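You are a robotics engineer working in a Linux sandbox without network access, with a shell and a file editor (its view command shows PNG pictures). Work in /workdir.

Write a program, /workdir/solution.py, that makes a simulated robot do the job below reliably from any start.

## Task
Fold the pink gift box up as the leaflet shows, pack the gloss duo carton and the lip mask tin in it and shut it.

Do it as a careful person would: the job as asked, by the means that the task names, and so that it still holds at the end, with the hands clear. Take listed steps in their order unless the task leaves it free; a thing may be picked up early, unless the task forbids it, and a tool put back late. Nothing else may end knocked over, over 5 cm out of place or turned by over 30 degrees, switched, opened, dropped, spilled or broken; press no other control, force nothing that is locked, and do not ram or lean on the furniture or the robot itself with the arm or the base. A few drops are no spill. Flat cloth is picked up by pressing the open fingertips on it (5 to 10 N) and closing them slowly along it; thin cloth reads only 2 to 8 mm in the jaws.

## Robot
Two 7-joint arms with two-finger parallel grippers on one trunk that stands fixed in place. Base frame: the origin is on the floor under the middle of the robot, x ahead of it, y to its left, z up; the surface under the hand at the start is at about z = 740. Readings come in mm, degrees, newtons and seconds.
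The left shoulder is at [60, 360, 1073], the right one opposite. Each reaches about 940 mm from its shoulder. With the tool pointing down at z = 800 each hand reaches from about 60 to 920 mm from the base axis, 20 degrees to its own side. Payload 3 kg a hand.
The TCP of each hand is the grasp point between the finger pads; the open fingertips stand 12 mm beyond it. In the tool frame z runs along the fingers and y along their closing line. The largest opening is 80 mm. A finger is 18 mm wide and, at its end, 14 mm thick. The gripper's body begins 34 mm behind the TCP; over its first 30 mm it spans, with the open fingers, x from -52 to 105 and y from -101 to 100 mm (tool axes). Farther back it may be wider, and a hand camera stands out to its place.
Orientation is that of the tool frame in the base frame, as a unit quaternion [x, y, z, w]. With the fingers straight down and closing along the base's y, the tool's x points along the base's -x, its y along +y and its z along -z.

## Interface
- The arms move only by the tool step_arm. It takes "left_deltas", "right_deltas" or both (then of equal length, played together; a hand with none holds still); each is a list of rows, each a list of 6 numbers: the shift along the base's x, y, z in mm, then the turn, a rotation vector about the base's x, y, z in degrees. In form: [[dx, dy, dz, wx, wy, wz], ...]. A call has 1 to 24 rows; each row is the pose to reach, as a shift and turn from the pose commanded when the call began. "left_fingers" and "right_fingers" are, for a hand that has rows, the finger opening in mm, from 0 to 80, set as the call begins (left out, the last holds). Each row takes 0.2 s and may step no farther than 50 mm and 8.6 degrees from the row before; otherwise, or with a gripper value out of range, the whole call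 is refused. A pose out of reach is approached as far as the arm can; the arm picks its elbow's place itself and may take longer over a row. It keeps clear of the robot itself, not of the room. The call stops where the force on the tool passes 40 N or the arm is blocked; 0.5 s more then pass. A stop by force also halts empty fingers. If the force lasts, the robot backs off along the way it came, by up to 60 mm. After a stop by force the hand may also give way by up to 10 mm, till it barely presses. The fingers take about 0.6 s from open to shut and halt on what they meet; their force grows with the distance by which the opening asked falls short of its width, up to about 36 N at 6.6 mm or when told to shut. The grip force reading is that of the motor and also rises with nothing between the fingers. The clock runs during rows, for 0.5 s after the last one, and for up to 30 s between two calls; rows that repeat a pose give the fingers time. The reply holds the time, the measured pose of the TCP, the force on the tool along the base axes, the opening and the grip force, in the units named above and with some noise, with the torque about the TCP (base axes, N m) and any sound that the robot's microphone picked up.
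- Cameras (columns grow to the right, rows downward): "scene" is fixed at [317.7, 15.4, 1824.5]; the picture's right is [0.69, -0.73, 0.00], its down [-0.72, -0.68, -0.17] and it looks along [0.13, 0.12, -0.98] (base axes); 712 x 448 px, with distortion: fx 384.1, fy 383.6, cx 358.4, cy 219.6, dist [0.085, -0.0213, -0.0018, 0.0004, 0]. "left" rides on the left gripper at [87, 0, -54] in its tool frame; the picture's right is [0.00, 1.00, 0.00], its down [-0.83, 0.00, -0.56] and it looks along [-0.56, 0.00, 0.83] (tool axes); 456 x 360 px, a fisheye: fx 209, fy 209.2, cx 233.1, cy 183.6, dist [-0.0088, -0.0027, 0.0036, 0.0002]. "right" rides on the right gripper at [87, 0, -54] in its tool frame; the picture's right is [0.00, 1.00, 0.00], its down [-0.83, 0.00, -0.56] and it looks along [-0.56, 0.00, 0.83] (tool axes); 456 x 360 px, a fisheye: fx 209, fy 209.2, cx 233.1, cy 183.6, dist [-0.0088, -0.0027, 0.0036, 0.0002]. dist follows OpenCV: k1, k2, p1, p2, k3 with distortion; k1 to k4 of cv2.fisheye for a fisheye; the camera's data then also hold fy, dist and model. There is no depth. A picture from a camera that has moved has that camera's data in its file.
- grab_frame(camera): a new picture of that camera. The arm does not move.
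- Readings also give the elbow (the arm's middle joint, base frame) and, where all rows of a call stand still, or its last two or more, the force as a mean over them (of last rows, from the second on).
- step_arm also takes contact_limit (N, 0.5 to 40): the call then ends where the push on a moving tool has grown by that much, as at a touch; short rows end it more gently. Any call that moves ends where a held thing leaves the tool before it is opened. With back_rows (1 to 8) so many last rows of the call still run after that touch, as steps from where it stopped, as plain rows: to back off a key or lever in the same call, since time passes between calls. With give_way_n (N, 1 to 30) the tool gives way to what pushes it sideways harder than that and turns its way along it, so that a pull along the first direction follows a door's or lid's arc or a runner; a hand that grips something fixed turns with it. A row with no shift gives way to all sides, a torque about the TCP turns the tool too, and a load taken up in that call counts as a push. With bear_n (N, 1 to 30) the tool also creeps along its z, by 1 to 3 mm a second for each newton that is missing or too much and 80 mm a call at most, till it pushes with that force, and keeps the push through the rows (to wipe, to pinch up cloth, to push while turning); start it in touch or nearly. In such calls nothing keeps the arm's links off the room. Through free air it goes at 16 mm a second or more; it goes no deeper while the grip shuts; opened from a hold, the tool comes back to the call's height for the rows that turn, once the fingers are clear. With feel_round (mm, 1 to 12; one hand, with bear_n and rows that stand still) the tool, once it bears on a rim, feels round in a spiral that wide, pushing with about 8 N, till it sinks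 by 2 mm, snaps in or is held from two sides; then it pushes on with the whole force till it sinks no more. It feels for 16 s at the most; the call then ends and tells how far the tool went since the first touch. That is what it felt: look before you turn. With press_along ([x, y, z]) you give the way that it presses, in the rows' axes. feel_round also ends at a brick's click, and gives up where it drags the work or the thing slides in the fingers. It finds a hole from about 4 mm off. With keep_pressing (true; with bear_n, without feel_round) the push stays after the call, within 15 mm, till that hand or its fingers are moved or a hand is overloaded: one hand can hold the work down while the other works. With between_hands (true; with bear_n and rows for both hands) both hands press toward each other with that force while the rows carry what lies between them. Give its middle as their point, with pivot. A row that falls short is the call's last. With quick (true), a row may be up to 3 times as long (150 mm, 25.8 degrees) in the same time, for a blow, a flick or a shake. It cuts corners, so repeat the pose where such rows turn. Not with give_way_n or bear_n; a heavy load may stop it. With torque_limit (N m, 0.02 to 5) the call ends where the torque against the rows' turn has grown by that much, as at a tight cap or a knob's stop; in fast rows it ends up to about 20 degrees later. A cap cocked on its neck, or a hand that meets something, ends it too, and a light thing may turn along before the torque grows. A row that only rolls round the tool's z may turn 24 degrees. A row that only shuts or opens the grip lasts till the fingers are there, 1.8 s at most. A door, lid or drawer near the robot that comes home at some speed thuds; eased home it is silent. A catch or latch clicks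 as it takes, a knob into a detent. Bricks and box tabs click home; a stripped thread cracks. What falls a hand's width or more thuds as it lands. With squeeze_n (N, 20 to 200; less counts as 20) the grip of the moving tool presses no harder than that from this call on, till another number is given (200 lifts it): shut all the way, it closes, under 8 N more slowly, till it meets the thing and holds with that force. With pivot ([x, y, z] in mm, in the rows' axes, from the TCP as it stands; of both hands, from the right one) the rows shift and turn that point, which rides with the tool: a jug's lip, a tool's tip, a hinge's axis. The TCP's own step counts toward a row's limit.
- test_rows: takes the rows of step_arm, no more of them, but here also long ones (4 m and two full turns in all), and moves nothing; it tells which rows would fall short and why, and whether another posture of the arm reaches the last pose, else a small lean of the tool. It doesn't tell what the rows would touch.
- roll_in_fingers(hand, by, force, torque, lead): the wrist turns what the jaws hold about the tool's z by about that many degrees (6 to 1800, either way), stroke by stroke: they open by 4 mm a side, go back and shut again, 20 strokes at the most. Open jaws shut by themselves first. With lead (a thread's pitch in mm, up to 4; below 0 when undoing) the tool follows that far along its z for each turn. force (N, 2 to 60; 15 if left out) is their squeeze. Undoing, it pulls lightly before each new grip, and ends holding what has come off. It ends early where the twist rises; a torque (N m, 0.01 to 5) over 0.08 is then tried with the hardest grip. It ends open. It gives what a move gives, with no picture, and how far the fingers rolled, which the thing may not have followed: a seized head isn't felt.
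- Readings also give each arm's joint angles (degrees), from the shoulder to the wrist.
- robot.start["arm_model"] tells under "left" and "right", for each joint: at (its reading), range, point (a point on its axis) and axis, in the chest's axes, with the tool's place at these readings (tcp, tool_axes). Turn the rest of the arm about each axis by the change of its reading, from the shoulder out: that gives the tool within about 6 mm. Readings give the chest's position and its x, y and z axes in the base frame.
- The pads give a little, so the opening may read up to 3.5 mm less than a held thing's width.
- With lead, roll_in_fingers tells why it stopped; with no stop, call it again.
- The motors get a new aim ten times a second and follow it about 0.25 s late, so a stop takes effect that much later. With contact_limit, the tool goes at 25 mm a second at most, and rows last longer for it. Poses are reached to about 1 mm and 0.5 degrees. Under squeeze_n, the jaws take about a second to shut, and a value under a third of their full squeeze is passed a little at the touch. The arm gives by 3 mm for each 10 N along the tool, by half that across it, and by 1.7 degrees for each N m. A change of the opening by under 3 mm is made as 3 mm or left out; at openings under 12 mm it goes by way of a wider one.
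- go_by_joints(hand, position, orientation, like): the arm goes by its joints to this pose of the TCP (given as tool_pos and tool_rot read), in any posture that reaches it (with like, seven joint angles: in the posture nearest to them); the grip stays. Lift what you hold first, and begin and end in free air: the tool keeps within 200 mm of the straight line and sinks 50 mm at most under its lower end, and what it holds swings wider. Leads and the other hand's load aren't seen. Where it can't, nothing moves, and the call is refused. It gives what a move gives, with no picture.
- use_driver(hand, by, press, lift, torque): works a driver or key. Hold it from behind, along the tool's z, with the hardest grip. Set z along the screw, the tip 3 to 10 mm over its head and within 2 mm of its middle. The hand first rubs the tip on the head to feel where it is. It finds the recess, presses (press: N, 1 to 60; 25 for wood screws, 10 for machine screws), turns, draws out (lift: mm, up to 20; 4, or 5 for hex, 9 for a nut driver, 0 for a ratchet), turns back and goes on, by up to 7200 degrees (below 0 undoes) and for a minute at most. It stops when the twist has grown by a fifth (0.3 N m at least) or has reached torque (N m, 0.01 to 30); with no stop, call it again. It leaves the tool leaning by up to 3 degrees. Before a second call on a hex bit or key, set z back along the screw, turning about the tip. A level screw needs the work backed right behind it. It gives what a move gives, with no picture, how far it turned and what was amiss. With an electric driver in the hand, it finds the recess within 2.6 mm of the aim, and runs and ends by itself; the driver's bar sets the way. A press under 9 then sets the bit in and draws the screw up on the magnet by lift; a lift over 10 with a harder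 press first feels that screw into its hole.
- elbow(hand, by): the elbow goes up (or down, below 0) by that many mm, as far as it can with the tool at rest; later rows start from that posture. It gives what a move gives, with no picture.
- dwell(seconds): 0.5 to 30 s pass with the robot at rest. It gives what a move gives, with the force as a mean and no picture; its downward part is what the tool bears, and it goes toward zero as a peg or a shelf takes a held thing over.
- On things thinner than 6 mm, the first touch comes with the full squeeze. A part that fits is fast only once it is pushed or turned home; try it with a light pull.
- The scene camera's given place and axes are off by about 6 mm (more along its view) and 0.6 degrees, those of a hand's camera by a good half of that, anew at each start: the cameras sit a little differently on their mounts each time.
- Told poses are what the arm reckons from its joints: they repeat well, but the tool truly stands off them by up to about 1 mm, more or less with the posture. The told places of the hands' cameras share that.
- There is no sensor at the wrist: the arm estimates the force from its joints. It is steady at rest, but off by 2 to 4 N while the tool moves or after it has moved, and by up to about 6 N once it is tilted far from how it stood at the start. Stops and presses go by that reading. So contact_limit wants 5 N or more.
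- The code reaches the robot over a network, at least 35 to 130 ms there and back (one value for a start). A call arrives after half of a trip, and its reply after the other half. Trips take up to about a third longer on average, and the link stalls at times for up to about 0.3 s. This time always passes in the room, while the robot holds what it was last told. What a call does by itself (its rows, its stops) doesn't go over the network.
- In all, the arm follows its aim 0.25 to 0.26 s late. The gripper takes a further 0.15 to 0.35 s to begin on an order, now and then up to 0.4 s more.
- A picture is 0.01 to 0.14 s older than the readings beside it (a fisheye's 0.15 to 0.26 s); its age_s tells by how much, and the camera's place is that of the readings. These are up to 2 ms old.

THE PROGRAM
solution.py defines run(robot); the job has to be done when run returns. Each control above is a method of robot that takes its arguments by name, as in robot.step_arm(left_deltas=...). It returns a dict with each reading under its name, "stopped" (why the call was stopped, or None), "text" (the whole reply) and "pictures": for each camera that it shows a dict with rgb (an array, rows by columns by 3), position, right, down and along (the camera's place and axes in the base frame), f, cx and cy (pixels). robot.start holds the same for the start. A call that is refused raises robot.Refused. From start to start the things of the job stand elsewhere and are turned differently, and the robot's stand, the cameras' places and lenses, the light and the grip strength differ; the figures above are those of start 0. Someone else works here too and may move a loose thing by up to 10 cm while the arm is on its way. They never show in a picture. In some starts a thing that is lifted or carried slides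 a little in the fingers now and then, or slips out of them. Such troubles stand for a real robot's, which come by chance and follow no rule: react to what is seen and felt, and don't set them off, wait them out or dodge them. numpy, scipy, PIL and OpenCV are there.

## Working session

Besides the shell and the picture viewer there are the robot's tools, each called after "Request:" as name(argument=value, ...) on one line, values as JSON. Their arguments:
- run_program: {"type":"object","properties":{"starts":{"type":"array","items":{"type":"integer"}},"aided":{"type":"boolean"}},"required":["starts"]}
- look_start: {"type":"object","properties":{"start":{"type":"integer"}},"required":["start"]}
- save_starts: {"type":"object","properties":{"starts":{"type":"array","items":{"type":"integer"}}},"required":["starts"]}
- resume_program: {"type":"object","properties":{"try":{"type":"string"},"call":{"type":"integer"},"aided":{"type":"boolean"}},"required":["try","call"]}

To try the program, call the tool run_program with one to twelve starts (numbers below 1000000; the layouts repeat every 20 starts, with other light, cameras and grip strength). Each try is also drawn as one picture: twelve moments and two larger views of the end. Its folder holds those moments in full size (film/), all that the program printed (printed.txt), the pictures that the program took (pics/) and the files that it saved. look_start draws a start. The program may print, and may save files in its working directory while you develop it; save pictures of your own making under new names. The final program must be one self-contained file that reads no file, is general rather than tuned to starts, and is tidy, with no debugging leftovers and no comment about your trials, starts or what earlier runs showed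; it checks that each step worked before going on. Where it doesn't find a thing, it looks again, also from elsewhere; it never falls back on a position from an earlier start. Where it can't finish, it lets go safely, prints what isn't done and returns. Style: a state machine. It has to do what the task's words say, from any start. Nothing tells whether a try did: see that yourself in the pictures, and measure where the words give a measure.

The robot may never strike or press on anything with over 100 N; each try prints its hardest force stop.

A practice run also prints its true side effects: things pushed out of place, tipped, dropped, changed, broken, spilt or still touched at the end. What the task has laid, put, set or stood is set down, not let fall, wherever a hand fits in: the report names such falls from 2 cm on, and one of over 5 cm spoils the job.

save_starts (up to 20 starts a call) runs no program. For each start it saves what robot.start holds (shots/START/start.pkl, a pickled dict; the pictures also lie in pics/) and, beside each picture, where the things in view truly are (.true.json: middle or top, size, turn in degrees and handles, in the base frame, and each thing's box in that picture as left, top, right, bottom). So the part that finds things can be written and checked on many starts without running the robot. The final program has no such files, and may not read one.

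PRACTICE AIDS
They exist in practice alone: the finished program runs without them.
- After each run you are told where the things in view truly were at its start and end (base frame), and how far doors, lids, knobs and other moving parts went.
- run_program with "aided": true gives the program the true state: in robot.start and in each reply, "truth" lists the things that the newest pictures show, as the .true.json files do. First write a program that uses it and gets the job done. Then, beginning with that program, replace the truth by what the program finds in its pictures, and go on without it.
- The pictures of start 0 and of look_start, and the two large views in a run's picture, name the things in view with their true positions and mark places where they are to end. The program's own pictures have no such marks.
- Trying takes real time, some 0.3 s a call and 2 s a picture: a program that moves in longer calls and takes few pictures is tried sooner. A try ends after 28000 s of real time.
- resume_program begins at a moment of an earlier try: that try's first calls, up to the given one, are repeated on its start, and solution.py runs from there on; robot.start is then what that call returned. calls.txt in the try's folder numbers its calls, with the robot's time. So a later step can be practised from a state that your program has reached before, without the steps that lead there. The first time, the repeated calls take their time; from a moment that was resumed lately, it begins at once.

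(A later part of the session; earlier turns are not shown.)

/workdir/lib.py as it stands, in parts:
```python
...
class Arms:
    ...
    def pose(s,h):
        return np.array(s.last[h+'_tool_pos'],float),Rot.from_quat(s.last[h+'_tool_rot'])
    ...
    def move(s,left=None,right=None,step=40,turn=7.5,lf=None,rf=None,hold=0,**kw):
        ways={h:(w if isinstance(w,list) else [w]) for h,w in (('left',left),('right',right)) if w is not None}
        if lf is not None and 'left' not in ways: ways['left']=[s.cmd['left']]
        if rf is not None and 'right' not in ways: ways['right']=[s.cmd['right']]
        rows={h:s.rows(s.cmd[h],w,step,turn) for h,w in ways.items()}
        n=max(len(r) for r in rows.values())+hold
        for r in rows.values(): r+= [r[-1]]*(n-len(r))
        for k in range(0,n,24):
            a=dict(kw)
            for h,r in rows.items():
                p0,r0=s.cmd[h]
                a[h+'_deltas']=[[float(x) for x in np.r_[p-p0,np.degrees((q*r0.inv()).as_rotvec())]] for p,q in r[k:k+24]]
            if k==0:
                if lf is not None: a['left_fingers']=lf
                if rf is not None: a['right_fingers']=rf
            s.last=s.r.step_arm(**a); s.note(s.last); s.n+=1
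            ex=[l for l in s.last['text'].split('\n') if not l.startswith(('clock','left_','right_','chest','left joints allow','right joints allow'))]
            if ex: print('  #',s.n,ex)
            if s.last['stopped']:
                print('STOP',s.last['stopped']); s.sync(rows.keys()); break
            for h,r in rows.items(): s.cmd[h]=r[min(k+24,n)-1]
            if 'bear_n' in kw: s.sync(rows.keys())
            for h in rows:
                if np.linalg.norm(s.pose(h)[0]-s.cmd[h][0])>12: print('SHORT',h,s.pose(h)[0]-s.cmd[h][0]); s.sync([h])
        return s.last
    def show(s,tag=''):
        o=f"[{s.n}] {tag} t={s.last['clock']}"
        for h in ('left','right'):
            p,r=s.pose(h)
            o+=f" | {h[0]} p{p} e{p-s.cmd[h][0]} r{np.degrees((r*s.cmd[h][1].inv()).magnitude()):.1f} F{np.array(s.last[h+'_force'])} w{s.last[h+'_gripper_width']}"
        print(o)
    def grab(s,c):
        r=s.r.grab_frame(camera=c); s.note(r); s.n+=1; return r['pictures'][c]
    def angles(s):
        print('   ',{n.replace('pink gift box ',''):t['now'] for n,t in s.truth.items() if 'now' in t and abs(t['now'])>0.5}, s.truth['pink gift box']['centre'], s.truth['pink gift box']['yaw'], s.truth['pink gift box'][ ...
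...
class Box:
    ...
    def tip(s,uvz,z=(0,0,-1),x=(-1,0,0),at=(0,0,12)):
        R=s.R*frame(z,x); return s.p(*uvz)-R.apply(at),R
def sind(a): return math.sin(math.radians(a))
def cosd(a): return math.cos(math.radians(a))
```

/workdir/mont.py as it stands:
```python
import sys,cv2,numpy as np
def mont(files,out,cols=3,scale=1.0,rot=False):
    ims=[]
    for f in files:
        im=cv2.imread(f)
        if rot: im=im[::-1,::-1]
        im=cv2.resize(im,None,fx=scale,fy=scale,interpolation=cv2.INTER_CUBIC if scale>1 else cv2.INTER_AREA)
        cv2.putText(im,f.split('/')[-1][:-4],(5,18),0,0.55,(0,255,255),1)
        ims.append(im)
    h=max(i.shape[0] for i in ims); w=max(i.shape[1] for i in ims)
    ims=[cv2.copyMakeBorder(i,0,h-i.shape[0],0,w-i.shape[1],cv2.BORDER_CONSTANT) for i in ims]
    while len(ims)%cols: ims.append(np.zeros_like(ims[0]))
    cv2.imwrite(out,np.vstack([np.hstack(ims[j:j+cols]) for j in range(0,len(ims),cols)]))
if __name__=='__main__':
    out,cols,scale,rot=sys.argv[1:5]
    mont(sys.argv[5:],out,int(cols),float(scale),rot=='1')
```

Request:
run_program(starts=[0], aided=true)

```text
start 0: the program ran to its end; ended at 40 s after 36 calls; force stops 1, the hardest at 40 N; side effects: gift box is still touched; picture: runs/003_start0/film.png
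truly, at the start (base frame, mm): pink gift box middle [541.0, 72.0, 741.0], turned 180.0 degrees; gloss duo carton middle [520.0, 392.0, 749.0], turned 59.0 degrees; pink gift box inside top [541.0, 70.0, 743.0], turned 180.0 degrees; lip mask tin middle [532.0, -317.0, 749.0], turned -88.0 degrees; pink gift box left lid wing middle [645.0, -135.0, 741.0], turned to 0.0 degrees (shut 90.0, open 0.0); pink gift box lid flap middle [541.0, -226.0, 741.0], turned to 0.0 degrees (shut 90.0, open 0.0); pink gift box lid middle [541.0, -132.0, 741.0], turned to 0.0 degrees (shut 90.0, open 0.0); pink gift box left back ear middle [655.0, -32.0, 741.0], turned to 0.0 degrees (shut 90.0, open 0.0); pink gift box back wall middle [541.0, -33.0, 741.0], turned to -0.0 degrees (shut 90.0, open 0.0); pink gift box inner wall middle [541.0, 227.0, 741.0], turned to 0.0 degrees (shut 90.0, open 0.0); pink gift box wall top middle [541.0, 202.0, 741.0], turned to -0.0 degrees (shut 90.0, open 0.0); pink gift box right lid wing middle [437.0, -134.0, 741.0], turned to 0.0 degrees (shut 90.0, open 0.0); pink gift box front wall middle [541.0, 176.0, 741.0], turned to -0.0 degrees (shut 90.0, open 0.0); pink gift box left front ear middle [655.0, 178.0, 741.0], turned to -0.0 degrees (shut 90.0, open 0.0); pink gift box left side middle [655.0, 72.0, 741.0], turned to 0.0 degrees (shut 90.0, open 0.0); pink gift box right back ear middle [427.0, -32.0, 741.0], turned to 0.0 degrees (shut 90.0, open 0.0)
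truly, at the end (base frame, mm): pink gift box middle [542.0, 71.0, 741.0], turned -180.0 degrees; gloss duo carton middle [520.0, 392.0, 749.0], turned 59.0 degrees; pink gift box inside top [542.0, 69.0, 743.0], turned -180.0 degrees; lip mask tin middle [532.0, -317.0, 749.0], turned -88.0 degrees; pink gift box right side middle [428.0, 71.0, 742.0], turned to 1.4 degrees (shut 90.0, open 0.0); pink gift box front wall middle [542.0, 175.0, 741.0], turned to 0.0 degrees (shut 90.0, open 0.0); pink gift box wall top middle [542.0, 201.0, 742.0], turned to -0.0 degrees (shut 90.0, open 0.0); pink gift box left side middle [656.0, 71.0, 741.0], turned to 0.0 degrees (shut 90.0, open 0.0); pink gift box left front ear middle [656.0, 178.0, 741.0], turned to 0.0 degrees (shut 90.0, open 0.0); pink gift box right back ear middle [428.0, -33.0, 742.0], turned to 0.0 degrees (shut 90.0, open 0.0); pink gift box inner wall middle [542.0, 227.0, 742.0], turned to -0.0 degrees (shut 90.0, open 0.0); pink gift box right front ear middle [428.0, 178.0, 742.0], turned to 0.0 degrees (shut 90.0, open 0.0); pink gift box back wall middle [542.0, -33.0, 741.0], turned to 0.0 degrees (shut 90.0, open 0.0); pink gift box left back ear middle [656.0, -32.0, 742.0], turned to 0.0 degrees (shut 90.0, open 0.0); pink gift box right lid wing middle [438.0, -135.0, 742.0], turned to 0.0 degrees (shut 90.0, open 0.0); pink gift box lid middle [542.0, -132.0, 742.0], turned to -0.0 degrees (shut 90.0, open 0.0)
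truly, parts that move: pink gift box left lid wing turns from 90 (shut) to 0 (open) degrees: 0 at the start, 0 to 0 on the way, 0 at the end; pink gift box lid flap turns from 90 (shut) to 0 (open) degrees: 0 at the start, 0 to 0 on the way, 0 at the end; pink gift box lid turns from 90 (shut) to 0 (open) degrees: 0 at the start, 0 to 0 on the way, -0 at the end; pink gift box left back ear turns from 90 (shut) to 0 (open) degrees: 0 at the start, 0 to 0 on the way, 0 at the end; pink gift box back wall turns from 90 (shut) to 0 (open) degrees: -0 at the start, -0 to -0 on the way, 0 at the end; pink gift box inner wall turns from 90 (shut) to 0 (open) degrees: 0 at the start, 0 to 0 on the way, -0 at the end; pink gift box wall top turns from 90 (shut) to 0 (open) degrees: -0 at the start, -0 to -0 on the way, -0 at the end; pink gift box right lid wing turns from 90 (shut) to 0 (open) degrees: 0 at the start, 0 to 0 on the way, 0 at the end
ould meet the other arm; short by 4.0 mm and 0.0 degrees)', 'stops so far: 1, the hardest at 40 N']
[23] a60 t=28.3 | l p[581.2 122.  757.2] e[ 0.8 -0.4 -0.1] r0.1 F[-0.4  2.1 10.4] w0.0 | r p[416.3  52.3 788.1] e[-2.7  0.3 -2.5] r0.2 F[ 3.  -1.9  0.8] w60.1
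    {'right side': 1.4} [542.0, 71.0, 741.0] -180.0 0
    {'right side': 1.4} [542.0, 71.0, 741.0] -180.0 0
  # 25 ['right hand out of reach, approached as far as the arm can: row 1 (row 1: the arm would meet the other arm; short by 4.0 mm and 0.0 degrees)', 'stops so far: 1, the hardest at 40 N']
SHORT right [-15.8   0.3   6. ]
[25] u-100 t=29.2 | l p[581.2 122.  757.2] e[ 0.8 -0.4 -0.1] r0.1 F[-0.4  2.1 10.4] w0.0 | r p[416.2  52.3 788. ] e[0. 0. 0.] r0.0 F[ 2.9 -1.9  0.8] w60.1
    {'right side': 1.4} [542.0, 71.0, 741.0] -180.0 0
  # 26 ['stops so far: 1, the hardest at 40 N']
    {'right side': 1.4} [542.0, 71.0, 741.0] -180.0 0
  # 28 ['right hand out of reach, approached as far as the arm can: row 6 (row 6: the arm would meet the other arm; short by 5.0 mm and 0.0 degrees)', 'stops so far: 1, the hardest at 40 N']
SHORT right [-24.8  -0.1   0.5]
[28] u-92 t=32.4 | l p[581.2 122.  757.2] e[ 0.8 -0.4 -0.1] r0.1 F[-0.3  2.  10.3] w0.0 | r p[415.2  51.9 782.5] e[0. 0. 0.] r0.0 F[-1.4 -1.4 -0.6] w60.1
    {'right side': 1.4} [542.0, 71.0, 741.0] -180.0 0
  # 29 ['stops so far: 1, the hardest at 40 N']
    {'right side': 1.4} [542.0, 71.0, 741.0] -180.0 0
  # 31 ['right hand out of reach, approached as far as the arm can: row 6 (row 6: the arm would meet the other arm; short by 7.0 mm and 0.0 degrees)', 'stops so far: 1, the hardest at 40 N']
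SHORT right [-36.6  -0.3  -0.2]
[31] u-80 t=35.5 | l p[581.2 122.  757.2] e[ 0.8 -0.4 -0.1] r0.1 F[-0.2  1.8 10.3] w0.0 | r p[415.4  51.7 781.8] e[0. 0. 0.] r0.0 F[ 1.3 -1.4  1.1] w60.1
    {'right side': 1.4} [542.0, 71.0, 741.0] -180.0 0
  # 32 ['stops so far: 1, the hardest at 40 N']
    {'right side': 1.4} [542.0, 71.0, 741.0] -180.0 0
  # 34 ['right hand out of reach, approached as far as the arm can: row 6 (row 6: the arm would meet the other arm; short by 7.0 mm and 0.0 degrees)', 'stops so far: 1, the hardest at 40 N']
SHORT right [-47.2   0.4  -0.1]
[34] u-70 t=38.6 | l p[581.2 122.  757.2] e[ 0.8 -0.4 -0.1] r0.1 F[-0.3  1.9 10.4] w0.0 | r p[414.8  52.4 781.9] e[0. 0. 0.] r0.0 F[-1.1 -1.5 -0.6] w60.1
    {'right side': 1.4} [542.0, 71.0, 741.0] -180.0 0
  # 35 ['stops so far: 1, the hardest at 40 N']
    {'right side': 1.4} [542.0, 71.0, 741.0] -180.0 0
```

```bash
cd /workdir; head -44 runs/003_start0/printed.txt | grep -v "stops so far: 1, the hardest at 40 N'\]$" | cut -c1-260; python3 mont.py tmp/a.png 2 1 0 runs/003_start0/film/{03,05,07,09}*
```

```text
[1]  t=3.2 | l p[581.5 125.3 831.4] e[ 0.5 -0.8  0.1] r0.4 F[0.1 0.4 1.3] w0.0 | r p[380.9  51.8 831.7] e[-0.1 -0.2 -0.3] r0.2 F[ 1.3 -0.5  1.5] w60.1
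[2]  t=4.2 | l p[580.6 125.7 766.2] e[-0.4 -0.4  0.9] r0.3 F[0.5 0.6 2.7] w0.0 | r p[380.8  52.2 763.2] e[-0.2  0.2  1.2] r0.1 F[-1.1 -0.4 -1.7] w60.1
  # 3 ['stops so far: 1, the hardest at 40 N', 'stopped in row 1 (right hand): the force on the tool passed its limit at 40 N (the readings are from after the stop); the commanded pose is now the measured one']
STOP stopped in row 1 (right hand): the force on the tool passed its limit at 40 N (the readings are from after the stop); the commanded pose is now the measured one
[3] table t=5.5 | l p[580.5 125.7 764.9] e[-0.5 -0.4 -0.4] r0.2 F[0.6 1.  1.9] w0.0 | r p[381.4  51.8 752.6] e[0. 0. 0.] r0.0 F[-0.4 -0.9 -2.4] w60.1
[4] table t=6.7 | l p[580.5 125.7 765. ] e[-0.5 -0.4 -0.3] r0.2 F[0.6 0.9 2. ] w0.0 | r p[381.4  51.9 752.6] e[0.  0.1 0. ] r0.0 F[-0.4 -0.9 -2.4] w60.1
[5] hold t=8.9 | l p[580.4 122.4 757.3] e[0. 0. 0.] r0.0 F[-1.2  2.8 10.9] w0.0 | r p[381.2  51.9 752.7] e[-0.2  0.1  0.1] r0.1 F[-0.5 -0.9 -2.4] w60.1
[6] z3 t=9.9 | l p[580.4 122.3 757.3] e[ 0.  -0.1  0. ] r0.0 F[-1.1  2.8 10.7] w0.0 | r p[381.1  51.9 754.9] e[ 0.1 -0.1 -0.1] r0.2 F[-1.3 -2.2 -0.3] w60.1
[7] z1 t=10.9 | l p[580.4 122.3 757.3] e[ 0.  -0.1  0. ] r0.0 F[-1.   2.6 10.4] w0.0 | r p[381.2  51.7 752.8] e[ 0.2 -0.3 -0.2] r0.2 F[-1.2 -1.3 -0.4] w60.1
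[8] z0.5 t=11.9 | l p[580.4 122.3 757.3] e[ 0.  -0.1  0. ] r0.0 F[-1.1  2.7 10.6] w0.0 | r p[381.2  51.8 752.9] e[ 0.2 -0.2  0.4] r0.2 F[-1.2 -1.3 -0.3] w60.1
[9] z0 t=12.9 | l p[580.4 122.3 757.3] e[ 0.  -0.1  0. ] r0.0 F[-1.1  2.6 10.6] w0.0 | r p[381.2  51.8 752.6] e[ 0.2 -0.2  0.6] r0.2 F[-0.5 -1.2  1.9] w60.1
[10] z-0.5 t=13.9 | l p[580.4 122.3 757.3] e[ 0.  -0.1  0. ] r0.0 F[-1.   2.6 10.6] w0.0 | r p[381.2  51.8 752.6] e[ 0.2 -0.2  1.1] r0.2 F[-0.1 -1.1  2.2] w60.1
[11] z-1 t=15.0 | l p[580.4 122.3 757.3] e[ 0.  -0.1  0. ] r0.0 F[-1.   2.6 10.6] w0.0 | r p[381.2  51.8 752.6] e[ 0.2 -0.2  1.6] r0.2 F[-0.4 -1.3  3. ] w60.1
[12] z0.5 t=16.0 | l p[580.4 122.3 757.3] e[ 0.  -0.1  0. ] r0.0 F[-1.   2.5 10.6] w0.0 | r p[380.9  51.7 752.6] e[-0.1 -0.3  0.1] r0.1 F[-0.7 -1.1 -0.7] w60.1
[13] u-140 t=17.0 | l p[580.5 122.3 757.3] e[ 0.1 -0.1  0. ] r0.0 F[-0.8  2.4 10.6] w0.0 | r p[392.1  52.1 752.6] e[0.1 0.1 0.1] r0.1 F[-1.8  0.1  2.2] w60.1
[14] u-138 t=18.0 | l p[580.5 122.3 757.3] e[ 0.1 -0.1  0. ] r0.0 F[-0.9  2.4 10.4] w0.0 | r p[393.1  52.4 752.7] e[-0.9  0.4  0.2] r0.2 F[-1.5 -1.9  0.2] w60.1
[15] u-137 t=19.0 | l p[580.5 122.3 757.3] e[ 0.1 -0.1  0. ] r0.0 F[-1.   2.6 10.6] w0.0 | r p[394.4  51.9 752.6] e[-0.6 -0.1  0.1] r0.2 F[ 0.9 -0.3 -1.1] w60.1
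[16] u-136 t=20.0 | l p[580.5 122.2 757.3] e[ 0.1 -0.2  0. ] r0.0 F[-1.5  2.9 11.2] w0.0 | r p[395.7  51.8 752.8] e[-0.3 -0.2  0.3] r0.2 F[-0.7 -2.7  0.1] w60.1
[17] u-135 t=21.0 | l p[580.6 122.2 757.3] e[ 0.2 -0.2  0. ] r0.0 F[-0.5  2.6  9.1] w0.0 | r p[396.   51.9 752.4] e[-1.  -0.1 -0.1] r0.1 F[-3.5 -2.7  1.4] w60.1
[18] a5 t=22.0 | l p[580.9 122.1 757.3] e[ 0.5 -0.3  0. ] r0.0 F[-0.2  2.3  9.9] w0.0 | r p[396.4  52.  755.8] e[-0.8 -0.  -0.5] r0.1 F[-1.9 -0.4 -1.1] w60.1
    {'right side': 1.5} [542.0, 71.0, 741.0] -180.0 0
[19] a10 t=23.1 | l p[581.2 122.1 757.2] e[ 0.8 -0.3 -0.1] r0.0 F[-0.3  2.1 10.3] w0.0 | r p[397.9  52.  759.9] e[ 0.2 -0.  -0.2] r0.2 F[ 1.1 -0.6 -0.2] w60.1
    {'right side': 1.4} [542.0, 71.0, 741.0] -180.0 0
[20] a20 t=24.3 | l p[581.2 122.1 757.2] e[ 0.8 -0.3 -0.1] r0.0 F[-0.7  2.4 10.8] w0.0 | r p[398.6  52.  767.2] e[-1.1 -0.  -0.3] r0.2 F[ 1.4 -1.3 -1.5] w60.1
    {'right side': 1.4} [542.0, 71.0, 741.0] -180.0 0
[21] a30 t=25.5 | l p[581.2 122.  757.2] e[ 0.8 -0.4 -0.1] r0.0 F[-0.5  2.3 10.3] w0.0 | r p[402.7  51.8 774.8] e[-0.2 -0.2  0.3] r0.2 F[ 1.1 -1.  -0.4] w60.1
```

View /workdir/tmp/a.png

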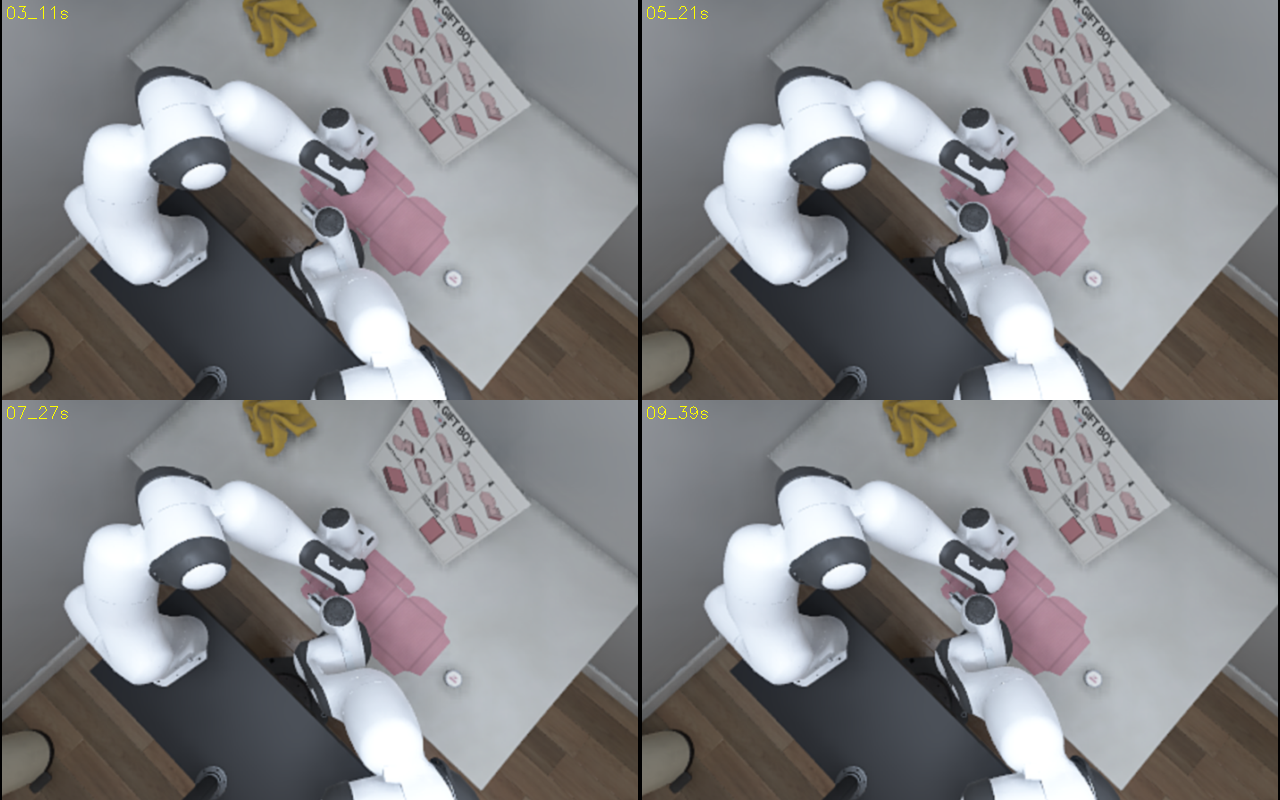

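```bash
cd /workdir; sed -i "s/'left joints allow','right joints allow'/'left joints allow','right joints allow','stops so far'/" lib.py
cat > solution.py <<'EOF'
import sys, os
sys.path.insert(0,'/workdir')
from lib import *
def run(robot):
    A=Arms(robot); B=Box(A)
    hz=(0,-sind(45),-cosd(45)); hx=(0,0,1)
    A.move(left=B.tip((20,40,80),hz,hx),right=B.tip((-160,-20,80)),lf=0,rf=40); A.show()
    A.move(left=B.tip((20,40,14),hz,hx),right=B.tip((-160,-20,6))); A.show()
    A.move(left=[A.cmd['left']]*8,bear_n=20,keep_pressing=True,press_along=[0,0,-1]); A.show('hold')
    A.move(right=B.tip((-142,-20,0.5),at=(-9,0,12)),hold=1); A.show()
    for u in (-137,-135,-133):
        A.move(right=B.tip((u,-20,0.5),at=(-9,0,12)),hold=1); A.show(f'u{u}'); A.angles()
    for a in (2,5,10,20,30,45,60):
        A.move(right=B.tip((-91-42*cosd(a),-20,0.5+42*sind(a)),at=(-9,0,12)),step=3); A.show(f'a{a}'); A.angles()
    A.grab('right'); A.angles()
    A.move(right=B.tip((-140,-20,36),at=(-9,0,12)),step=10); A.angles()
    for u in (-100,-92,-80,-70):
        A.move(right=B.tip((u,-20,30),at=(-9,0,12)),step=5); A.show(f'u{u}'); A.angles()
        A.move(right=B.tip((-140,-20,30),at=(-9,0,12)),step=10); A.angles()
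    robot.dwell(seconds=10); A.grab('right'); A.angles()
EOF
```

```text
(no output)
```

Request:
run_program(starts=[0], aided=true)

```text
start 0: the program ran to its end; ended at 51 s after 26 calls; force stops 0; side effects: gift box is still touched; picture: runs/004_start0/film.png
truly, at the start (base frame, mm): pink gift box middle [541.0, 72.0, 741.0], turned 180.0 degrees; gloss duo carton middle [520.0, 392.0, 749.0], turned 59.0 degrees; pink gift box inside top [541.0, 70.0, 743.0], turned 180.0 degrees; lip mask tin middle [532.0, -317.0, 749.0], turned -88.0 degrees; pink gift box left lid wing middle [645.0, -135.0, 741.0], turned to 0.0 degrees (shut 90.0, open 0.0); pink gift box lid flap middle [541.0, -226.0, 741.0], turned to 0.0 degrees (shut 90.0, open 0.0); pink gift box lid middle [541.0, -132.0, 741.0], turned to 0.0 degrees (shut 90.0, open 0.0); pink gift box left back ear middle [655.0, -32.0, 741.0], turned to 0.0 degrees (shut 90.0, open 0.0); pink gift box back wall middle [541.0, -33.0, 741.0], turned to -0.0 degrees (shut 90.0, open 0.0); pink gift box inner wall middle [541.0, 227.0, 741.0], turned to 0.0 degrees (shut 90.0, open 0.0); pink gift box wall top middle [541.0, 202.0, 741.0], turned to -0.0 degrees (shut 90.0, open 0.0); pink gift box right lid wing middle [437.0, -134.0, 741.0], turned to 0.0 degrees (shut 90.0, open 0.0); pink gift box front wall middle [541.0, 176.0, 741.0], turned to -0.0 degrees (shut 90.0, open 0.0); pink gift box left front ear middle [655.0, 178.0, 741.0], turned to -0.0 degrees (shut 90.0, open 0.0); pink gift box left side middle [655.0, 72.0, 741.0], turned to 0.0 degrees (shut 90.0, open 0.0); pink gift box right back ear middle [427.0, -32.0, 741.0], turned to 0.0 degrees (shut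 90.0, open 0.0)
truly, at the end (base frame, mm): pink gift box middle [543.0, 72.0, 741.0], turned -180.0 degrees; gloss duo carton middle [520.0, 392.0, 749.0], turned 59.0 degrees; pink gift box inside top [543.0, 70.0, 743.0], turned -180.0 degrees; lip mask tin middle [532.0, -317.0, 749.0], turned -88.0 degrees; pink gift box right side middle [429.0, 71.0, 742.0], turned to 1.3 degrees (shut 90.0, open 0.0); pink gift box front wall middle [543.0, 176.0, 741.0], turned to 0.0 degrees (shut 90.0, open 0.0); pink gift box wall top middle [543.0, 202.0, 742.0], turned to -0.0 degrees (shut 90.0, open 0.0); pink gift box right back ear middle [429.0, -32.0, 742.0], turned to 0.0 degrees (shut 90.0, open 0.0); pink gift box left side middle [657.0, 72.0, 741.0], turned to 0.0 degrees (shut 90.0, open 0.0); pink gift box inner wall middle [543.0, 227.0, 742.0], turned to -0.0 degrees (shut 90.0, open 0.0); pink gift box left front ear middle [657.0, 179.0, 742.0], turned to 0.0 degrees (shut 90.0, open 0.0); pink gift box right front ear middle [429.0, 178.0, 742.0], turned to 0.0 degrees (shut 90.0, open 0.0); pink gift box back wall middle [543.0, -33.0, 741.0], turned to 0.0 degrees (shut 90.0, open 0.0); pink gift box left back ear middle [657.0, -32.0, 742.0], turned to 0.0 degrees (shut 90.0, open 0.0); pink gift box right lid wing middle [439.0, -135.0, 742.0], turned to -0.0 degrees (shut 90.0, open 0.0); pink gift box lid middle [543.0, -132.0, 742.0], turned to -0.0 degrees (shut 90.0, open 0.0)
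truly, parts that move: pink gift box left lid wing turns from 90 (shut) to 0 (open) degrees: 0 at the start, 0 to 0 on the way, 0 at the end; pink gift box lid flap turns from 90 (shut) to 0 (open) degrees: 0 at the start, 0 to 0 on the way, 0 at the end; pink gift box lid turns from 90 (shut) to 0 (open) degrees: 0 at the start, 0 to 0 on the way, -0 at the end; pink gift box left back ear turns from 90 (shut) to 0 (open) degrees: 0 at the start, 0 to 0 on the way, 0 at the end; pink gift box back wall turns from 90 (shut) to 0 (open) degrees: -0 at the start, -0 to -0 on the way, 0 at the end; pink gift box inner wall turns from 90 (shut) to 0 (open) degrees: 0 at the start, 0 to 0 on the way, -0 at the end; pink gift box wall top turns from 90 (shut) to 0 (open) degrees: -0 at the start, -0 to -0 on the way, -0 at the end; pink gift box right lid wing turns from 90 (shut) to 0 (open) degrees: 0 at the start, 0 to 0 on the way, -0 at the end
72.0, 741.0] -180.0 0
[9] a5 t=13.2 | l p[562.6 120.5 757.6] e[1.5 0.1 0.3] r0.3 F[-1.8  1.8 19.8] w0.0 | r p[397.6  50.8 755.4] e[-1.6 -1.2 -0.8] r0.3 F[-2.  -2.  -2.2] w39.8
    {'right side': 3.0} [543.0, 72.0, 741.0] -180.0 0
[10] a10 t=14.2 | l p[562.6 120.5 757.6] e[1.5 0.1 0.3] r0.3 F[-1.6  1.6 19.4] w0.0 | r p[400.  51. 760.] e[ 0.4 -1.   0.2] r0.2 F[ 1.6 -1.5  1.2] w40.0
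    {'right side': 1.3} [543.0, 72.0, 741.0] -180.0 0
[11] a20 t=15.4 | l p[562.6 120.5 757.6] e[1.5 0.1 0.3] r0.3 F[-1.9  1.9 20. ] w0.0 | r p[402.5  51.1 767.2] e[ 1.  -0.9  0.3] r0.2 F[ 0.  -0.4 -0.5] w40.0
    {'right side': 1.3} [543.0, 72.0, 741.0] -180.0 0
[12] a30 t=16.7 | l p[562.6 120.5 757.6] e[1.5 0.1 0.3] r0.2 F[-1.7  1.7 19.8] w0.0 | r p[404.9  51.  773.9] e[ 0.3 -1.   0.4] r0.2 F[ 0.9  0.1 -2. ] w40.0
    {'right side': 1.3} [543.0, 72.0, 741.0] -180.0 0
[13] a45 t=18.1 | l p[562.7 120.5 757.6] e[1.6 0.1 0.3] r0.3 F[-1.6  1.8 19.5] w0.0 | r p[411.7  51.  782.2] e[ 0.4 -1.   0. ] r0.2 F[ 0.1 -2.9 -0.2] w40.0
    {'right side': 1.3} [543.0, 72.0, 741.0] -180.0 0
[14] a60 t=19.6 | l p[562.7 120.5 757.6] e[1.6 0.1 0.3] r0.3 F[-1.9  1.9 20. ] w0.0 | r p[420.2  51.2 789.1] e[ 0.2 -0.8  0.2] r0.1 F[-1.1 -3.8  0. ] w40.0
    {'right side': 1.3} [543.0, 72.0, 741.0] -180.0 0
    {'right side': 1.3} [543.0, 72.0, 741.0] -180.0 0
    {'right side': 1.3} [543.0, 72.0, 741.0] -180.0 0
[17] u-100 t=23.4 | l p[562.7 120.5 757.6] e[1.6 0.1 0.3] r0.2 F[-2.   1.9 20.1] w0.0 | r p[432.6  51.3 781.9] e[ 0.6 -0.7 -0.1] r0.1 F[ 0.3 -3.3  1. ] w40.0
    {'right side': 1.3} [543.0, 72.0, 741.0] -180.0 0
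    {'right side': 1.3} [543.0, 72.0, 741.0] -180.0 0
[19] u-92 t=27.6 | l p[562.7 120.5 757.6] e[1.6 0.1 0.3] r0.2 F[-1.9  1.7 20.2] w0.0 | r p[440.3  51.  782.3] e[ 0.3 -1.   0.3] r0.1 F[-0.5  0.1 -0.1] w40.0
    {'right side': 1.3} [543.0, 72.0, 741.0] -180.0 0
    {'right side': 1.3} [543.0, 72.0, 741.0] -180.0 0
[21] u-80 t=32.2 | l p[562.7 120.5 757.6] e[1.6 0.1 0.3] r0.3 F[-1.8  1.8 20.2] w0.0 | r p[452.6  51.1 781.8] e[ 0.6 -0.9 -0.2] r0.1 F[-1.2 -2.2 -0.8] w40.0
    {'right side': 1.3} [543.0, 72.0, 741.0] -180.0 0
    {'right side': 1.3} [543.0, 72.0, 741.0] -180.0 0
[23] u-70 t=37.6 | l p[562.8 120.5 757.6] e[1.7 0.1 0.3] r0.3 F[-1.8  1.8 20.1] w0.0 | r p[462.   51.1 782. ] e[ 0.  -0.9  0. ] r0.1 F[ 0.3 -2.3 -0.4] w40.0
    {'right side': 1.3} [543.0, 72.0, 741.0] -180.0 0
    {'right side': 1.3} [543.0, 72.0, 741.0] -180.0 0
    {'right side': 1.3} [543.0, 72.0, 741.0] -180.0 0
```

```bash
cd /workdir; cat $(ls -d runs/* | tail -1)/printed.txt | cut -c1-260 | head -40
```

```text
[1]  t=3.5 | l p[560.9 120.  828.7] e[-0.1 -0.5  0.2] r0.2 F[ 1.1 -1.   1.7] w0.0 | r p[380.9  51.5 831.6] e[-0.1 -0.5 -0.4] r0.1 F[ 2.2 -1.4  0.2] w40.0
[2]  t=4.5 | l p[561.3 120.3 762.7] e[ 0.3 -0.2  0.2] r0.2 F[0.2 1.  2.5] w0.0 | r p[381.3  52.  758.6] e[ 0.3 -0.   0.6] r0.1 F[ 0.6 -2.7  1.1] w40.0
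[3] hold t=6.7 | l p[561.1 120.4 757.3] e[0. 0. 0.] r0.0 F[-5.4  2.5 21. ] w0.0 | r p[380.6  51.5 758.5] e[-0.4 -0.5  0.5] r0.2 F[-1.4 -1.9 -0.1] w40.0
[4]  t=7.7 | l p[561.2 120.4 757.3] e[0.1 0.  0. ] r0.0 F[-4.6  2.5 18.2] w0.0 | r p[389.9  51.2 752.9] e[-0.1 -0.8  0.4] r0.2 F[ 2.2 -1.9 -1.8] w40.0
[5] u-137 t=9.5 | l p[561.2 120.4 757.3] e[0.1 0.  0. ] r0.0 F[-5.3  2.5 21. ] w0.0 | r p[395.   51.4 752.7] e[ 0.  -0.6  0.2] r0.2 F[ 0.7 -2.2  0.6] w40.0
    {} [541.0, 72.0, 741.0] 180.0 0
[6] u-135 t=10.5 | l p[561.6 120.3 757.3] e[ 0.5 -0.1  0. ] r0.1 F[-4.2  2.2 20.5] w0.0 | r p[396.2  51.3 753.1] e[-0.8 -0.7  0.6] r0.1 F[-2.6 -0.6 -0.3] w40.0
    {} [542.0, 72.0, 741.0] 180.0 0
[7] u-133 t=11.5 | l p[562.4 120.5 757.6] e[1.3 0.1 0.3] r0.3 F[-2.3  2.  19.9] w0.0 | r p[397.5  50.9 753.1] e[-1.5 -1.1  0.6] r0.3 F[-5.5 -1.  -0.1] w40.0
    {} [542.0, 72.0, 741.0] -180.0 0
[8] a2 t=12.3 | l p[562.4 120.5 757.6] e[1.3 0.1 0.3] r0.3 F[-2.1  2.  19.9] w0.0 | r p[397.5  51.  753.4] e[-1.5 -1.  -0.6] r0.2 F[-4.7 -1.6 -1.9] w40.0
    {} [543.0, 72.0, 741.0] -180.0 0
[9] a5 t=13.2 | l p[562.6 120.5 757.6] e[1.5 0.1 0.3] r0.3 F[-1.8  1.8 19.8] w0.0 | r p[397.6  50.8 755.4] e[-1.6 -1.2 -0.8] r0.3 F[-2.  -2.  -2.2] w39.8
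    {'right side': 3.0} [543.0, 72.0, 741.0] -180.0 0
[10] a10 t=14.2 | l p[562.6 120.5 757.6] e[1.5 0.1 0.3] r0.3 F[-1.6  1.6 19.4] w0.0 | r p[400.  51. 760.] e[ 0.4 -1.   0.2] r0.2 F[ 1.6 -1.5  1.2] w40.0
    {'right side': 1.3} [543.0, 72.0, 741.0] -180.0 0
[11] a20 t=15.4 | l p[562.6 120.5 757.6] e[1.5 0.1 0.3] r0.3 F[-1.9  1.9 20. ] w0.0 | r p[402.5  51.1 767.2] e[ 1.  -0.9  0.3] r0.2 F[ 0.  -0.4 -0.5] w40.0
    {'right side': 1.3} [543.0, 72.0, 741.0] -180.0 0
[12] a30 t=16.7 | l p[562.6 120.5 757.6] e[1.5 0.1 0.3] r0.2 F[-1.7  1.7 19.8] w0.0 | r p[404.9  51.  773.9] e[ 0.3 -1.   0.4] r0.2 F[ 0.9  0.1 -2. ] w40.0
    {'right side': 1.3} [543.0, 72.0, 741.0] -180.0 0
[13] a45 t=18.1 | l p[562.7 120.5 757.6] e[1.6 0.1 0.3] r0.3 F[-1.6  1.8 19.5] w0.0 | r p[411.7  51.  782.2] e[ 0.4 -1.   0. ] r0.2 F[ 0.1 -2.9 -0.2] w40.0
    {'right side': 1.3} [543.0, 72.0, 741.0] -180.0 0
[14] a60 t=19.6 | l p[562.7 120.5 757.6] e[1.6 0.1 0.3] r0.3 F[-1.9  1.9 20. ] w0.0 | r p[420.2  51.2 789.1] e[ 0.2 -0.8  0.2] r0.1 F[-1.1 -3.8  0. ] w40.0
    {'right side': 1.3} [543.0, 72.0, 741.0] -180.0 0
    {'right side': 1.3} [543.0, 72.0, 741.0] -180.0 0
    {'right side': 1.3} [543.0, 72.0, 741.0] -180.0 0
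[17] u-100 t=23.4 | l p[562.7 120.5 757.6] e[1.6 0.1 0.3] r0.2 F[-2.   1.9 20.1] w0.0 | r p[432.6  51.3 781.9] e[ 0.6 -0.7 -0.1] r0.1 F[ 0.3 -3.3  1. ] w40.0
    {'right side': 1.3} [543.0, 72.0, 741.0] -180.0 0
    {'right side': 1.3} [543.0, 72.0, 741.0] -180.0 0
[19] u-92 t=27.6 | l p[562.7 120.5 757.6] e[1.6 0.1 0.3] r0.2 F[-1.9  1.7 20.2] w0.0 | r p[440.3  51.  782.3] e[ 0.3 -1.   0.3] r0.1 F[-0.5  0.1 -0.1] w40.0
    {'right side': 1.3} [543.0, 72.0, 741.0] -180.0 0
    {'right side': 1.3} [543.0, 72.0, 741.0] -180.0 0
[21] u-80 t=32.2 | l p[562.7 120.5 757.6] e[1.6 0.1 0.3] r0.3 F[-1.8  1.8 20.2] w0.0 | r p[452.6  51.1 781.8] e[ 0.6 -0.9 -0.2] r0.1 F[-1.2 -2.2 -0.8] w40.0
    {'right side': 1.3} [543.0, 72.0, 741.0] -180.0 0
    {'right side': 1.3} [543.0, 72.0, 741.0] -180.0 0
[23] u-70 t=37.6 | l p[562.8 120.5 757.6] e[1.7 0.1 0.3] r0.3 F[-1.8  1.8 20.1] w0.0 | r p[462.   51.1 782. ] e[ 0.  -0.9  0. ] r0.1 F[ 0.3 -2.3 -0.4] w40.0
    {'right side': 1.3} [543.0, 72.0, 741.0] -180.0 0
    {'right side': 1.3} [543.0, 72.0, 741.0] -180.0 0
    {'right side': 1.3} [543.0, 72.0, 741.0] -180.0 0
```

```bash
cd /workdir; cat > solution.py <<'EOF'
import sys, os
sys.path.insert(0,'/workdir')
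from lib import *
def run(robot):
    A=Arms(robot); B=Box(A)
    def ang(): return A.truth['pink gift box right side']['now']
    def rep(t): print(A.n,t,'ang',ang(),'tip',B.R.inv().apply(A.pose('right')[0]-B.c)+[9,0,-12],'F',A.last['right_force'],'L',A.pose('left')[0],A.last['left_force'],A.truth['pink gift box']['centre'])
    hz=(0,-sind(45),-cosd(45)); hx=(0,0,1)
    A.move(left=B.tip((20,40,80),hz,hx),right=B.tip((-160,-20,80)),lf=0,rf=40)
    A.move(left=B.tip((20,40,14),hz,hx),right=B.tip((-160,-20,6)))
    A.move(left=[A.cmd['left']]*8,bear_n=25,keep_pressing=True,press_along=[0,0,-1])
    T=lambda u,z:B.tip((u,-20,z),at=(-9,0,12))
    R=41
    for top in (4,8,14,24,40):
        A.move(right=[T(-142,5),T(-142,0)],hold=1); rep('down')
        A.move(right=T(-91-R*cosd(ang()),0),step=2); rep('push')
        a0=ang()
        for a in np.linspace(a0,top,4)[1:]:
            A.move(right=T(-91-R*cosd(a),R*(sind(a)-sind(a0))+0.5),step=1); rep(f'a{a:.0f}')
        p=A.cmd['right']
        A.move(right=(p[0]+[-15,0,0],p[1]),step=5); rep('off')
    for u in (-100,-92,-80,-70):
        A.move(right=T(-142,15)); 
        A.move(right=[T(-120,20),T(u,30)],step=5); rep(f'u{u}')
        A.move(right=T(-142,30),step=10); rep('off')
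    robot.dwell(seconds=10); A.grab('right'); A.angles()
EOF
```

```text
(no output)
```

Request:
run_program(starts=[0], aided=true)

```text
start 0: the program ran to its end; ended at 85 s after 47 calls; force stops 1, the hardest at 40 N; side effects: gift box is still touched; picture: runs/005_start0/film.png
truly, at the start (base frame, mm): pink gift box middle [541.0, 72.0, 741.0], turned 180.0 degrees; gloss duo carton middle [520.0, 392.0, 749.0], turned 59.0 degrees; pink gift box inside top [541.0, 70.0, 743.0], turned 180.0 degrees; lip mask tin middle [532.0, -317.0, 749.0], turned -88.0 degrees; pink gift box left lid wing middle [645.0, -135.0, 741.0], turned to 0.0 degrees (shut 90.0, open 0.0); pink gift box lid flap middle [541.0, -226.0, 741.0], turned to 0.0 degrees (shut 90.0, open 0.0); pink gift box lid middle [541.0, -132.0, 741.0], turned to 0.0 degrees (shut 90.0, open 0.0); pink gift box left back ear middle [655.0, -32.0, 741.0], turned to 0.0 degrees (shut 90.0, open 0.0); pink gift box back wall middle [541.0, -33.0, 741.0], turned to -0.0 degrees (shut 90.0, open 0.0); pink gift box inner wall middle [541.0, 227.0, 741.0], turned to 0.0 degrees (shut 90.0, open 0.0); pink gift box wall top middle [541.0, 202.0, 741.0], turned to -0.0 degrees (shut 90.0, open 0.0); pink gift box right lid wing middle [437.0, -134.0, 741.0], turned to 0.0 degrees (shut 90.0, open 0.0); pink gift box front wall middle [541.0, 176.0, 741.0], turned to -0.0 degrees (shut 90.0, open 0.0); pink gift box left front ear middle [655.0, 178.0, 741.0], turned to -0.0 degrees (shut 90.0, open 0.0); pink gift box left side middle [655.0, 72.0, 741.0], turned to 0.0 degrees (shut 90.0, open 0.0); pink gift box right back ear middle [427.0, -32.0, 741.0], turned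 to 0.0 degrees (shut 90.0, open 0.0)
truly, at the end (base frame, mm): pink gift box middle [544.0, 71.0, 741.0], turned -180.0 degrees; gloss duo carton middle [520.0, 392.0, 749.0], turned 59.0 degrees; pink gift box inside top [544.0, 70.0, 743.0], turned -180.0 degrees; lip mask tin middle [532.0, -317.0, 749.0], turned -88.0 degrees; pink gift box right side middle [430.0, 71.0, 742.0], turned to 1.0 degrees (shut 90.0, open 0.0); pink gift box front wall middle [544.0, 176.0, 742.0], turned to 0.0 degrees (shut 90.0, open 0.0); pink gift box wall top middle [544.0, 201.0, 742.0], turned to -0.0 degrees (shut 90.0, open 0.0); pink gift box right back ear middle [431.0, -33.0, 742.0], turned to 0.0 degrees (shut 90.0, open 0.0); pink gift box left side middle [659.0, 72.0, 742.0], turned to 0.0 degrees (shut 90.0, open 0.0); pink gift box inner wall middle [543.0, 227.0, 742.0], turned to -0.0 degrees (shut 90.0, open 0.0); pink gift box left front ear middle [658.0, 179.0, 742.0], turned to 0.0 degrees (shut 90.0, open 0.0); pink gift box right front ear middle [430.0, 177.0, 742.0], turned to 0.0 degrees (shut 90.0, open 0.0); pink gift box back wall middle [545.0, -33.0, 741.0], turned to 0.0 degrees (shut 90.0, open 0.0); pink gift box left back ear middle [659.0, -32.0, 742.0], turned to 0.0 degrees (shut 90.0, open 0.0); pink gift box right lid wing middle [441.0, -136.0, 742.0], turned to 0.0 degrees (shut 90.0, open 0.0); pink gift box lid middle [545.0, -132.0, 741.0], turned to -0.0 degrees (shut 90.0, open 0.0)
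truly, parts that move: pink gift box left lid wing turns from 90 (shut) to 0 (open) degrees: 0 at the start, 0 to 0 on the way, 0 at the end; pink gift box lid flap turns from 90 (shut) to 0 (open) degrees: 0 at the start, 0 to 0 on the way, 0 at the end; pink gift box lid turns from 90 (shut) to 0 (open) degrees: 0 at the start, 0 to 0 on the way, -0 at the end; pink gift box left back ear turns from 90 (shut) to 0 (open) degrees: 0 at the start, 0 to 0 on the way, 0 at the end; pink gift box back wall turns from 90 (shut) to 0 (open) degrees: -0 at the start, -0 to -0 on the way, 0 at the end; pink gift box inner wall turns from 90 (shut) to 0 (open) degrees: 0 at the start, 0 to 0 on the way, -0 at the end; pink gift box wall top turns from 90 (shut) to 0 (open) degrees: -0 at the start, -0 to -0 on the way, -0 at the end; pink gift box right lid wing turns from 90 (shut) to 0 (open) degrees: 0 at the start, 0 to 0 on the way, 0 at the end
] [-1.0, 2.0, 24.2] [543.0, 71.0, 741.0]
25 a16 ang 1.1 tip [-130.7  -19.9   11.7] F [3.0, -1.6, -0.9] L [563.2 120.1 757.3] [-0.7, 1.9, 24.0] [543.0, 71.0, 741.0]
26 a24 ang 1.1 tip [-129.   -20.    16.1] F [0.7, -3.0, -0.8] L [563.2 120.1 757.3] [-1.1, 1.9, 24.4] [543.0, 71.0, 741.0]
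27 off ang 1.1 tip [-143.7  -20.2   16.4] F [1.2, -1.3, -2.9] L [563.2 120.1 757.3] [-1.0, 1.9, 24.2] [543.0, 71.0, 741.0]
28 down ang 1.1 tip [-142.5  -20.2    0.2] F [0.4, -3.4, -0.2] L [563.2 120.  757.3] [-1.5, 2.2, 25.2] [544.0, 71.0, 741.0]
  # 29 ['stopped in row 6 (right hand): the force on the tool passed its limit at 40 N (the readings are from after the stop); the commanded pose is now the measured one']
STOP stopped in row 6 (right hand): the force on the tool passed its limit at 40 N (the readings are from after the stop); the commanded pose is now the measured one
29 push ang 1.1 tip [-134.5  -20.2    0.3] F [0.9, 0.9, -1.7] L [563.5 120.8 757.8] [0.4, 0.4, 3.2] [543.0, 71.0, 741.0]
30 a14 ang 1.0 tip [-130.7  -19.6    9.8] F [1.7, -2.3, -1.0] L [563.2 120.7 757.8] [0.4, 0.0, 3.1] [544.0, 71.0, 741.0]
31 a27 ang 1.0 tip [-128.1  -19.6   18.7] F [0.7, -1.6, -1.0] L [563.1 120.7 757.8] [-0.2, 0.3, 3.7] [544.0, 71.0, 741.0]
32 a40 ang 1.0 tip [-122.4  -19.5   26.6] F [0.5, -1.1, -0.7] L [563.1 120.7 757.8] [-0.1, 0.2, 3.7] [544.0, 71.0, 741.0]
33 off ang 1.0 tip [-137.1  -20.    26.2] F [-1.3, -1.9, -0.3] L [563.1 120.7 757.8] [0.2, 0.1, 3.1] [544.0, 71.0, 741.0]
35 u-100 ang 1.0 tip [-100.   -20.2   29.7] F [0.0, -1.5, -0.8] L [563.1 120.7 757.8] [-0.2, 0.4, 3.3] [544.0, 71.0, 741.0]
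36 off ang 1.0 tip [-142.   -19.9   30.3] F [0.6, -2.5, -2.0] L [563.1 120.7 757.8] [0.3, 0.1, 3.1] [544.0, 71.0, 741.0]
38 u-92 ang 1.0 tip [-92.1 -20.3  30.6] F [1.9, -0.7, -1.7] L [563.1 120.7 757.8] [-0.4, 0.5, 3.8] [544.0, 71.0, 741.0]
39 off ang 1.0 tip [-142.   -20.    30.1] F [1.5, -0.9, 0.6] L [563.1 120.7 757.8] [0.4, 0.2, 2.6] [544.0, 71.0, 741.0]
41 u-80 ang 1.0 tip [-79.9 -20.5  29.6] F [0.5, -2.8, 0.0] L [563.1 120.7 757.8] [-0.2, 0.4, 3.4] [544.0, 71.0, 741.0]
42 off ang 1.0 tip [-142.2  -19.3   30.2] F [2.5, -2.1, -1.0] L [563.1 120.7 757.8] [0.5, 0.2, 2.9] [544.0, 71.0, 741.0]
44 u-70 ang 1.0 tip [-70.4 -19.9  29.6] F [2.0, -4.7, -1.8] L [563.1 120.7 757.8] [-0.2, 0.4, 3.4] [544.0, 71.0, 741.0]
45 off ang 1.0 tip [-141.8  -19.9   30.1] F [1.6, -0.8, -0.8] L [563.1 120.7 757.8] [0.1, 0.3, 2.8] [544.0, 71.0, 741.0]
    {'right side': 1.0} [544.0, 71.0, 741.0] -180.0 0
```

```bash
cd /workdir; cat $(ls -d runs/* | tail -1)/printed.txt | cut -c1-200 | head -22
```

```text
4 down ang 0.0 tip [-142.7  -20.1    0.8] F [-0.6, -0.9, -1.6] L [561.2 120.4 757.2] [-6.2, 2.7, 23.9] [541.0, 72.0, 741.0]
5 push ang 0.1 tip [-135.   -20.6    0.3] F [-3.9, -2.7, 2.0] L [562.2 120.6 757.3] [-3.2, 3.0, 25.0] [542.0, 72.0, 741.0]
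6 a1 ang 0.5 tip [-134.8  -20.8    0.7] F [-3.0, -3.1, 0.3] L [562.4 120.6 757.3] [-2.9, 3.0, 24.9] [543.0, 72.0, 741.0]
7 a3 ang 0.5 tip [-134.7  -20.8    0.7] F [-2.9, -3.1, 0.3] L [562.4 120.6 757.3] [-2.8, 3.0, 24.8] [543.0, 72.0, 741.0]
8 a4 ang 2.0 tip [-134.6  -20.7    2.2] F [-3.7, -2.8, -1.2] L [562.5 120.6 757.3] [-2.6, 2.9, 24.9] [543.0, 72.0, 741.0]
9 off ang 1.3 tip [-146.8  -20.3    3.7] F [-0.2, -2.7, -0.8] L [562.5 120.5 757.3] [-2.6, 2.9, 24.6] [543.0, 72.0, 741.0]
10 down ang 1.3 tip [-142.5  -20.4    0.4] F [-1.0, -1.6, 1.6] L [562.5 120.5 757.3] [-2.7, 2.9, 24.9] [543.0, 72.0, 741.0]
11 push ang 0.8 tip [-134.3  -20.7    0.4] F [-4.1, -4.1, 2.4] L [562.6 120.5 757.3] [-2.0, 2.7, 24.4] [543.0, 72.0, 741.0]
12 a3 ang 1.1 tip [-134.3  -20.7    0.7] F [-3.0, -2.6, -1.6] L [562.6 120.5 757.3] [-2.4, 2.7, 24.9] [543.0, 72.0, 741.0]
13 a6 ang 2.2 tip [-134.4  -20.6    2.7] F [-4.2, -2.3, -1.2] L [562.7 120.5 757.3] [-2.1, 2.6, 24.7] [543.0, 72.0, 741.0]
14 a8 ang 3.7 tip [-134.1  -20.6    4.6] F [-5.6, -3.0, -1.0] L [562.7 120.5 757.3] [-1.9, 2.5, 24.4] [543.0, 72.0, 741.0]
15 off ang 1.0 tip [-147.   -20.5    6. ] F [1.0, -0.3, -1.4] L [562.9 120.2 757.3] [-1.8, 2.5, 24.3] [543.0, 72.0, 741.0]
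16 down ang 1.0 tip [-142.5  -20.7    0.4] F [1.5, 0.6, -1.3] L [562.9 120.2 757.3] [-2.1, 2.7, 24.8] [543.0, 72.0, 741.0]
17 push ang 0.8 tip [-134.2  -20.5    0.5] F [-5.6, -1.4, 0.2] L [562.9 120.2 757.3] [-1.8, 2.5, 24.4] [543.0, 72.0, 741.0]
18 a5 ang 2.6 tip [-134.3  -20.3    2. ] F [-3.6, 0.3, -1.1] L [562.9 120.2 757.3] [-1.7, 2.4, 24.5] [543.0, 72.0, 741.0]
19 a10 ang 1.1 tip [-131.3  -20.8    6.6] F [1.6, -1.5, 0.3] L [563.1 120.1 757.3] [-2.0, 2.5, 25.3] [543.0, 71.0, 741.0]
20 a14 ang 1.1 tip [-130.7  -20.5   10. ] F [-0.6, -1.8, 1.1] L [563.1 120.1 757.3] [-1.5, 2.4, 24.7] [543.0, 71.0, 741.0]
21 off ang 1.1 tip [-146.5  -20.2    9.5] F [0.1, -0.7, -1.7] L [563.1 120.1 757.3] [-1.2, 2.2, 24.1] [543.0, 71.0, 741.0]
22 down ang 1.1 tip [-141.8  -20.     0.7] F [4.1, -2.9, 1.8] L [563.1 120.1 757.3] [-1.6, 2.2, 24.7] [543.0, 71.0, 741.0]
23 push ang 1.1 tip [-133.8  -20.1    0.2] F [-4.1, 0.6, -0.1] L [563.1 120.1 757.3] [-1.2, 2.1, 24.4] [543.0, 71.0, 741.0]
24 a9 ang 3.5 tip [-133.7  -20.2    4.1] F [-6.4, -0.1, -2.3] L [563.2 120.1 757.3] [-1.0, 2.0, 24.2] [543.0, 71.0, 741.0]
25 a16 ang 1.1 tip [-130.7  -19.9   11.7] F [3.0, -1.6, -0.9] L [563.2 120.1 757.3] [-0.7, 1.9, 24.0] [543.0, 71.0, 741.0]
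```

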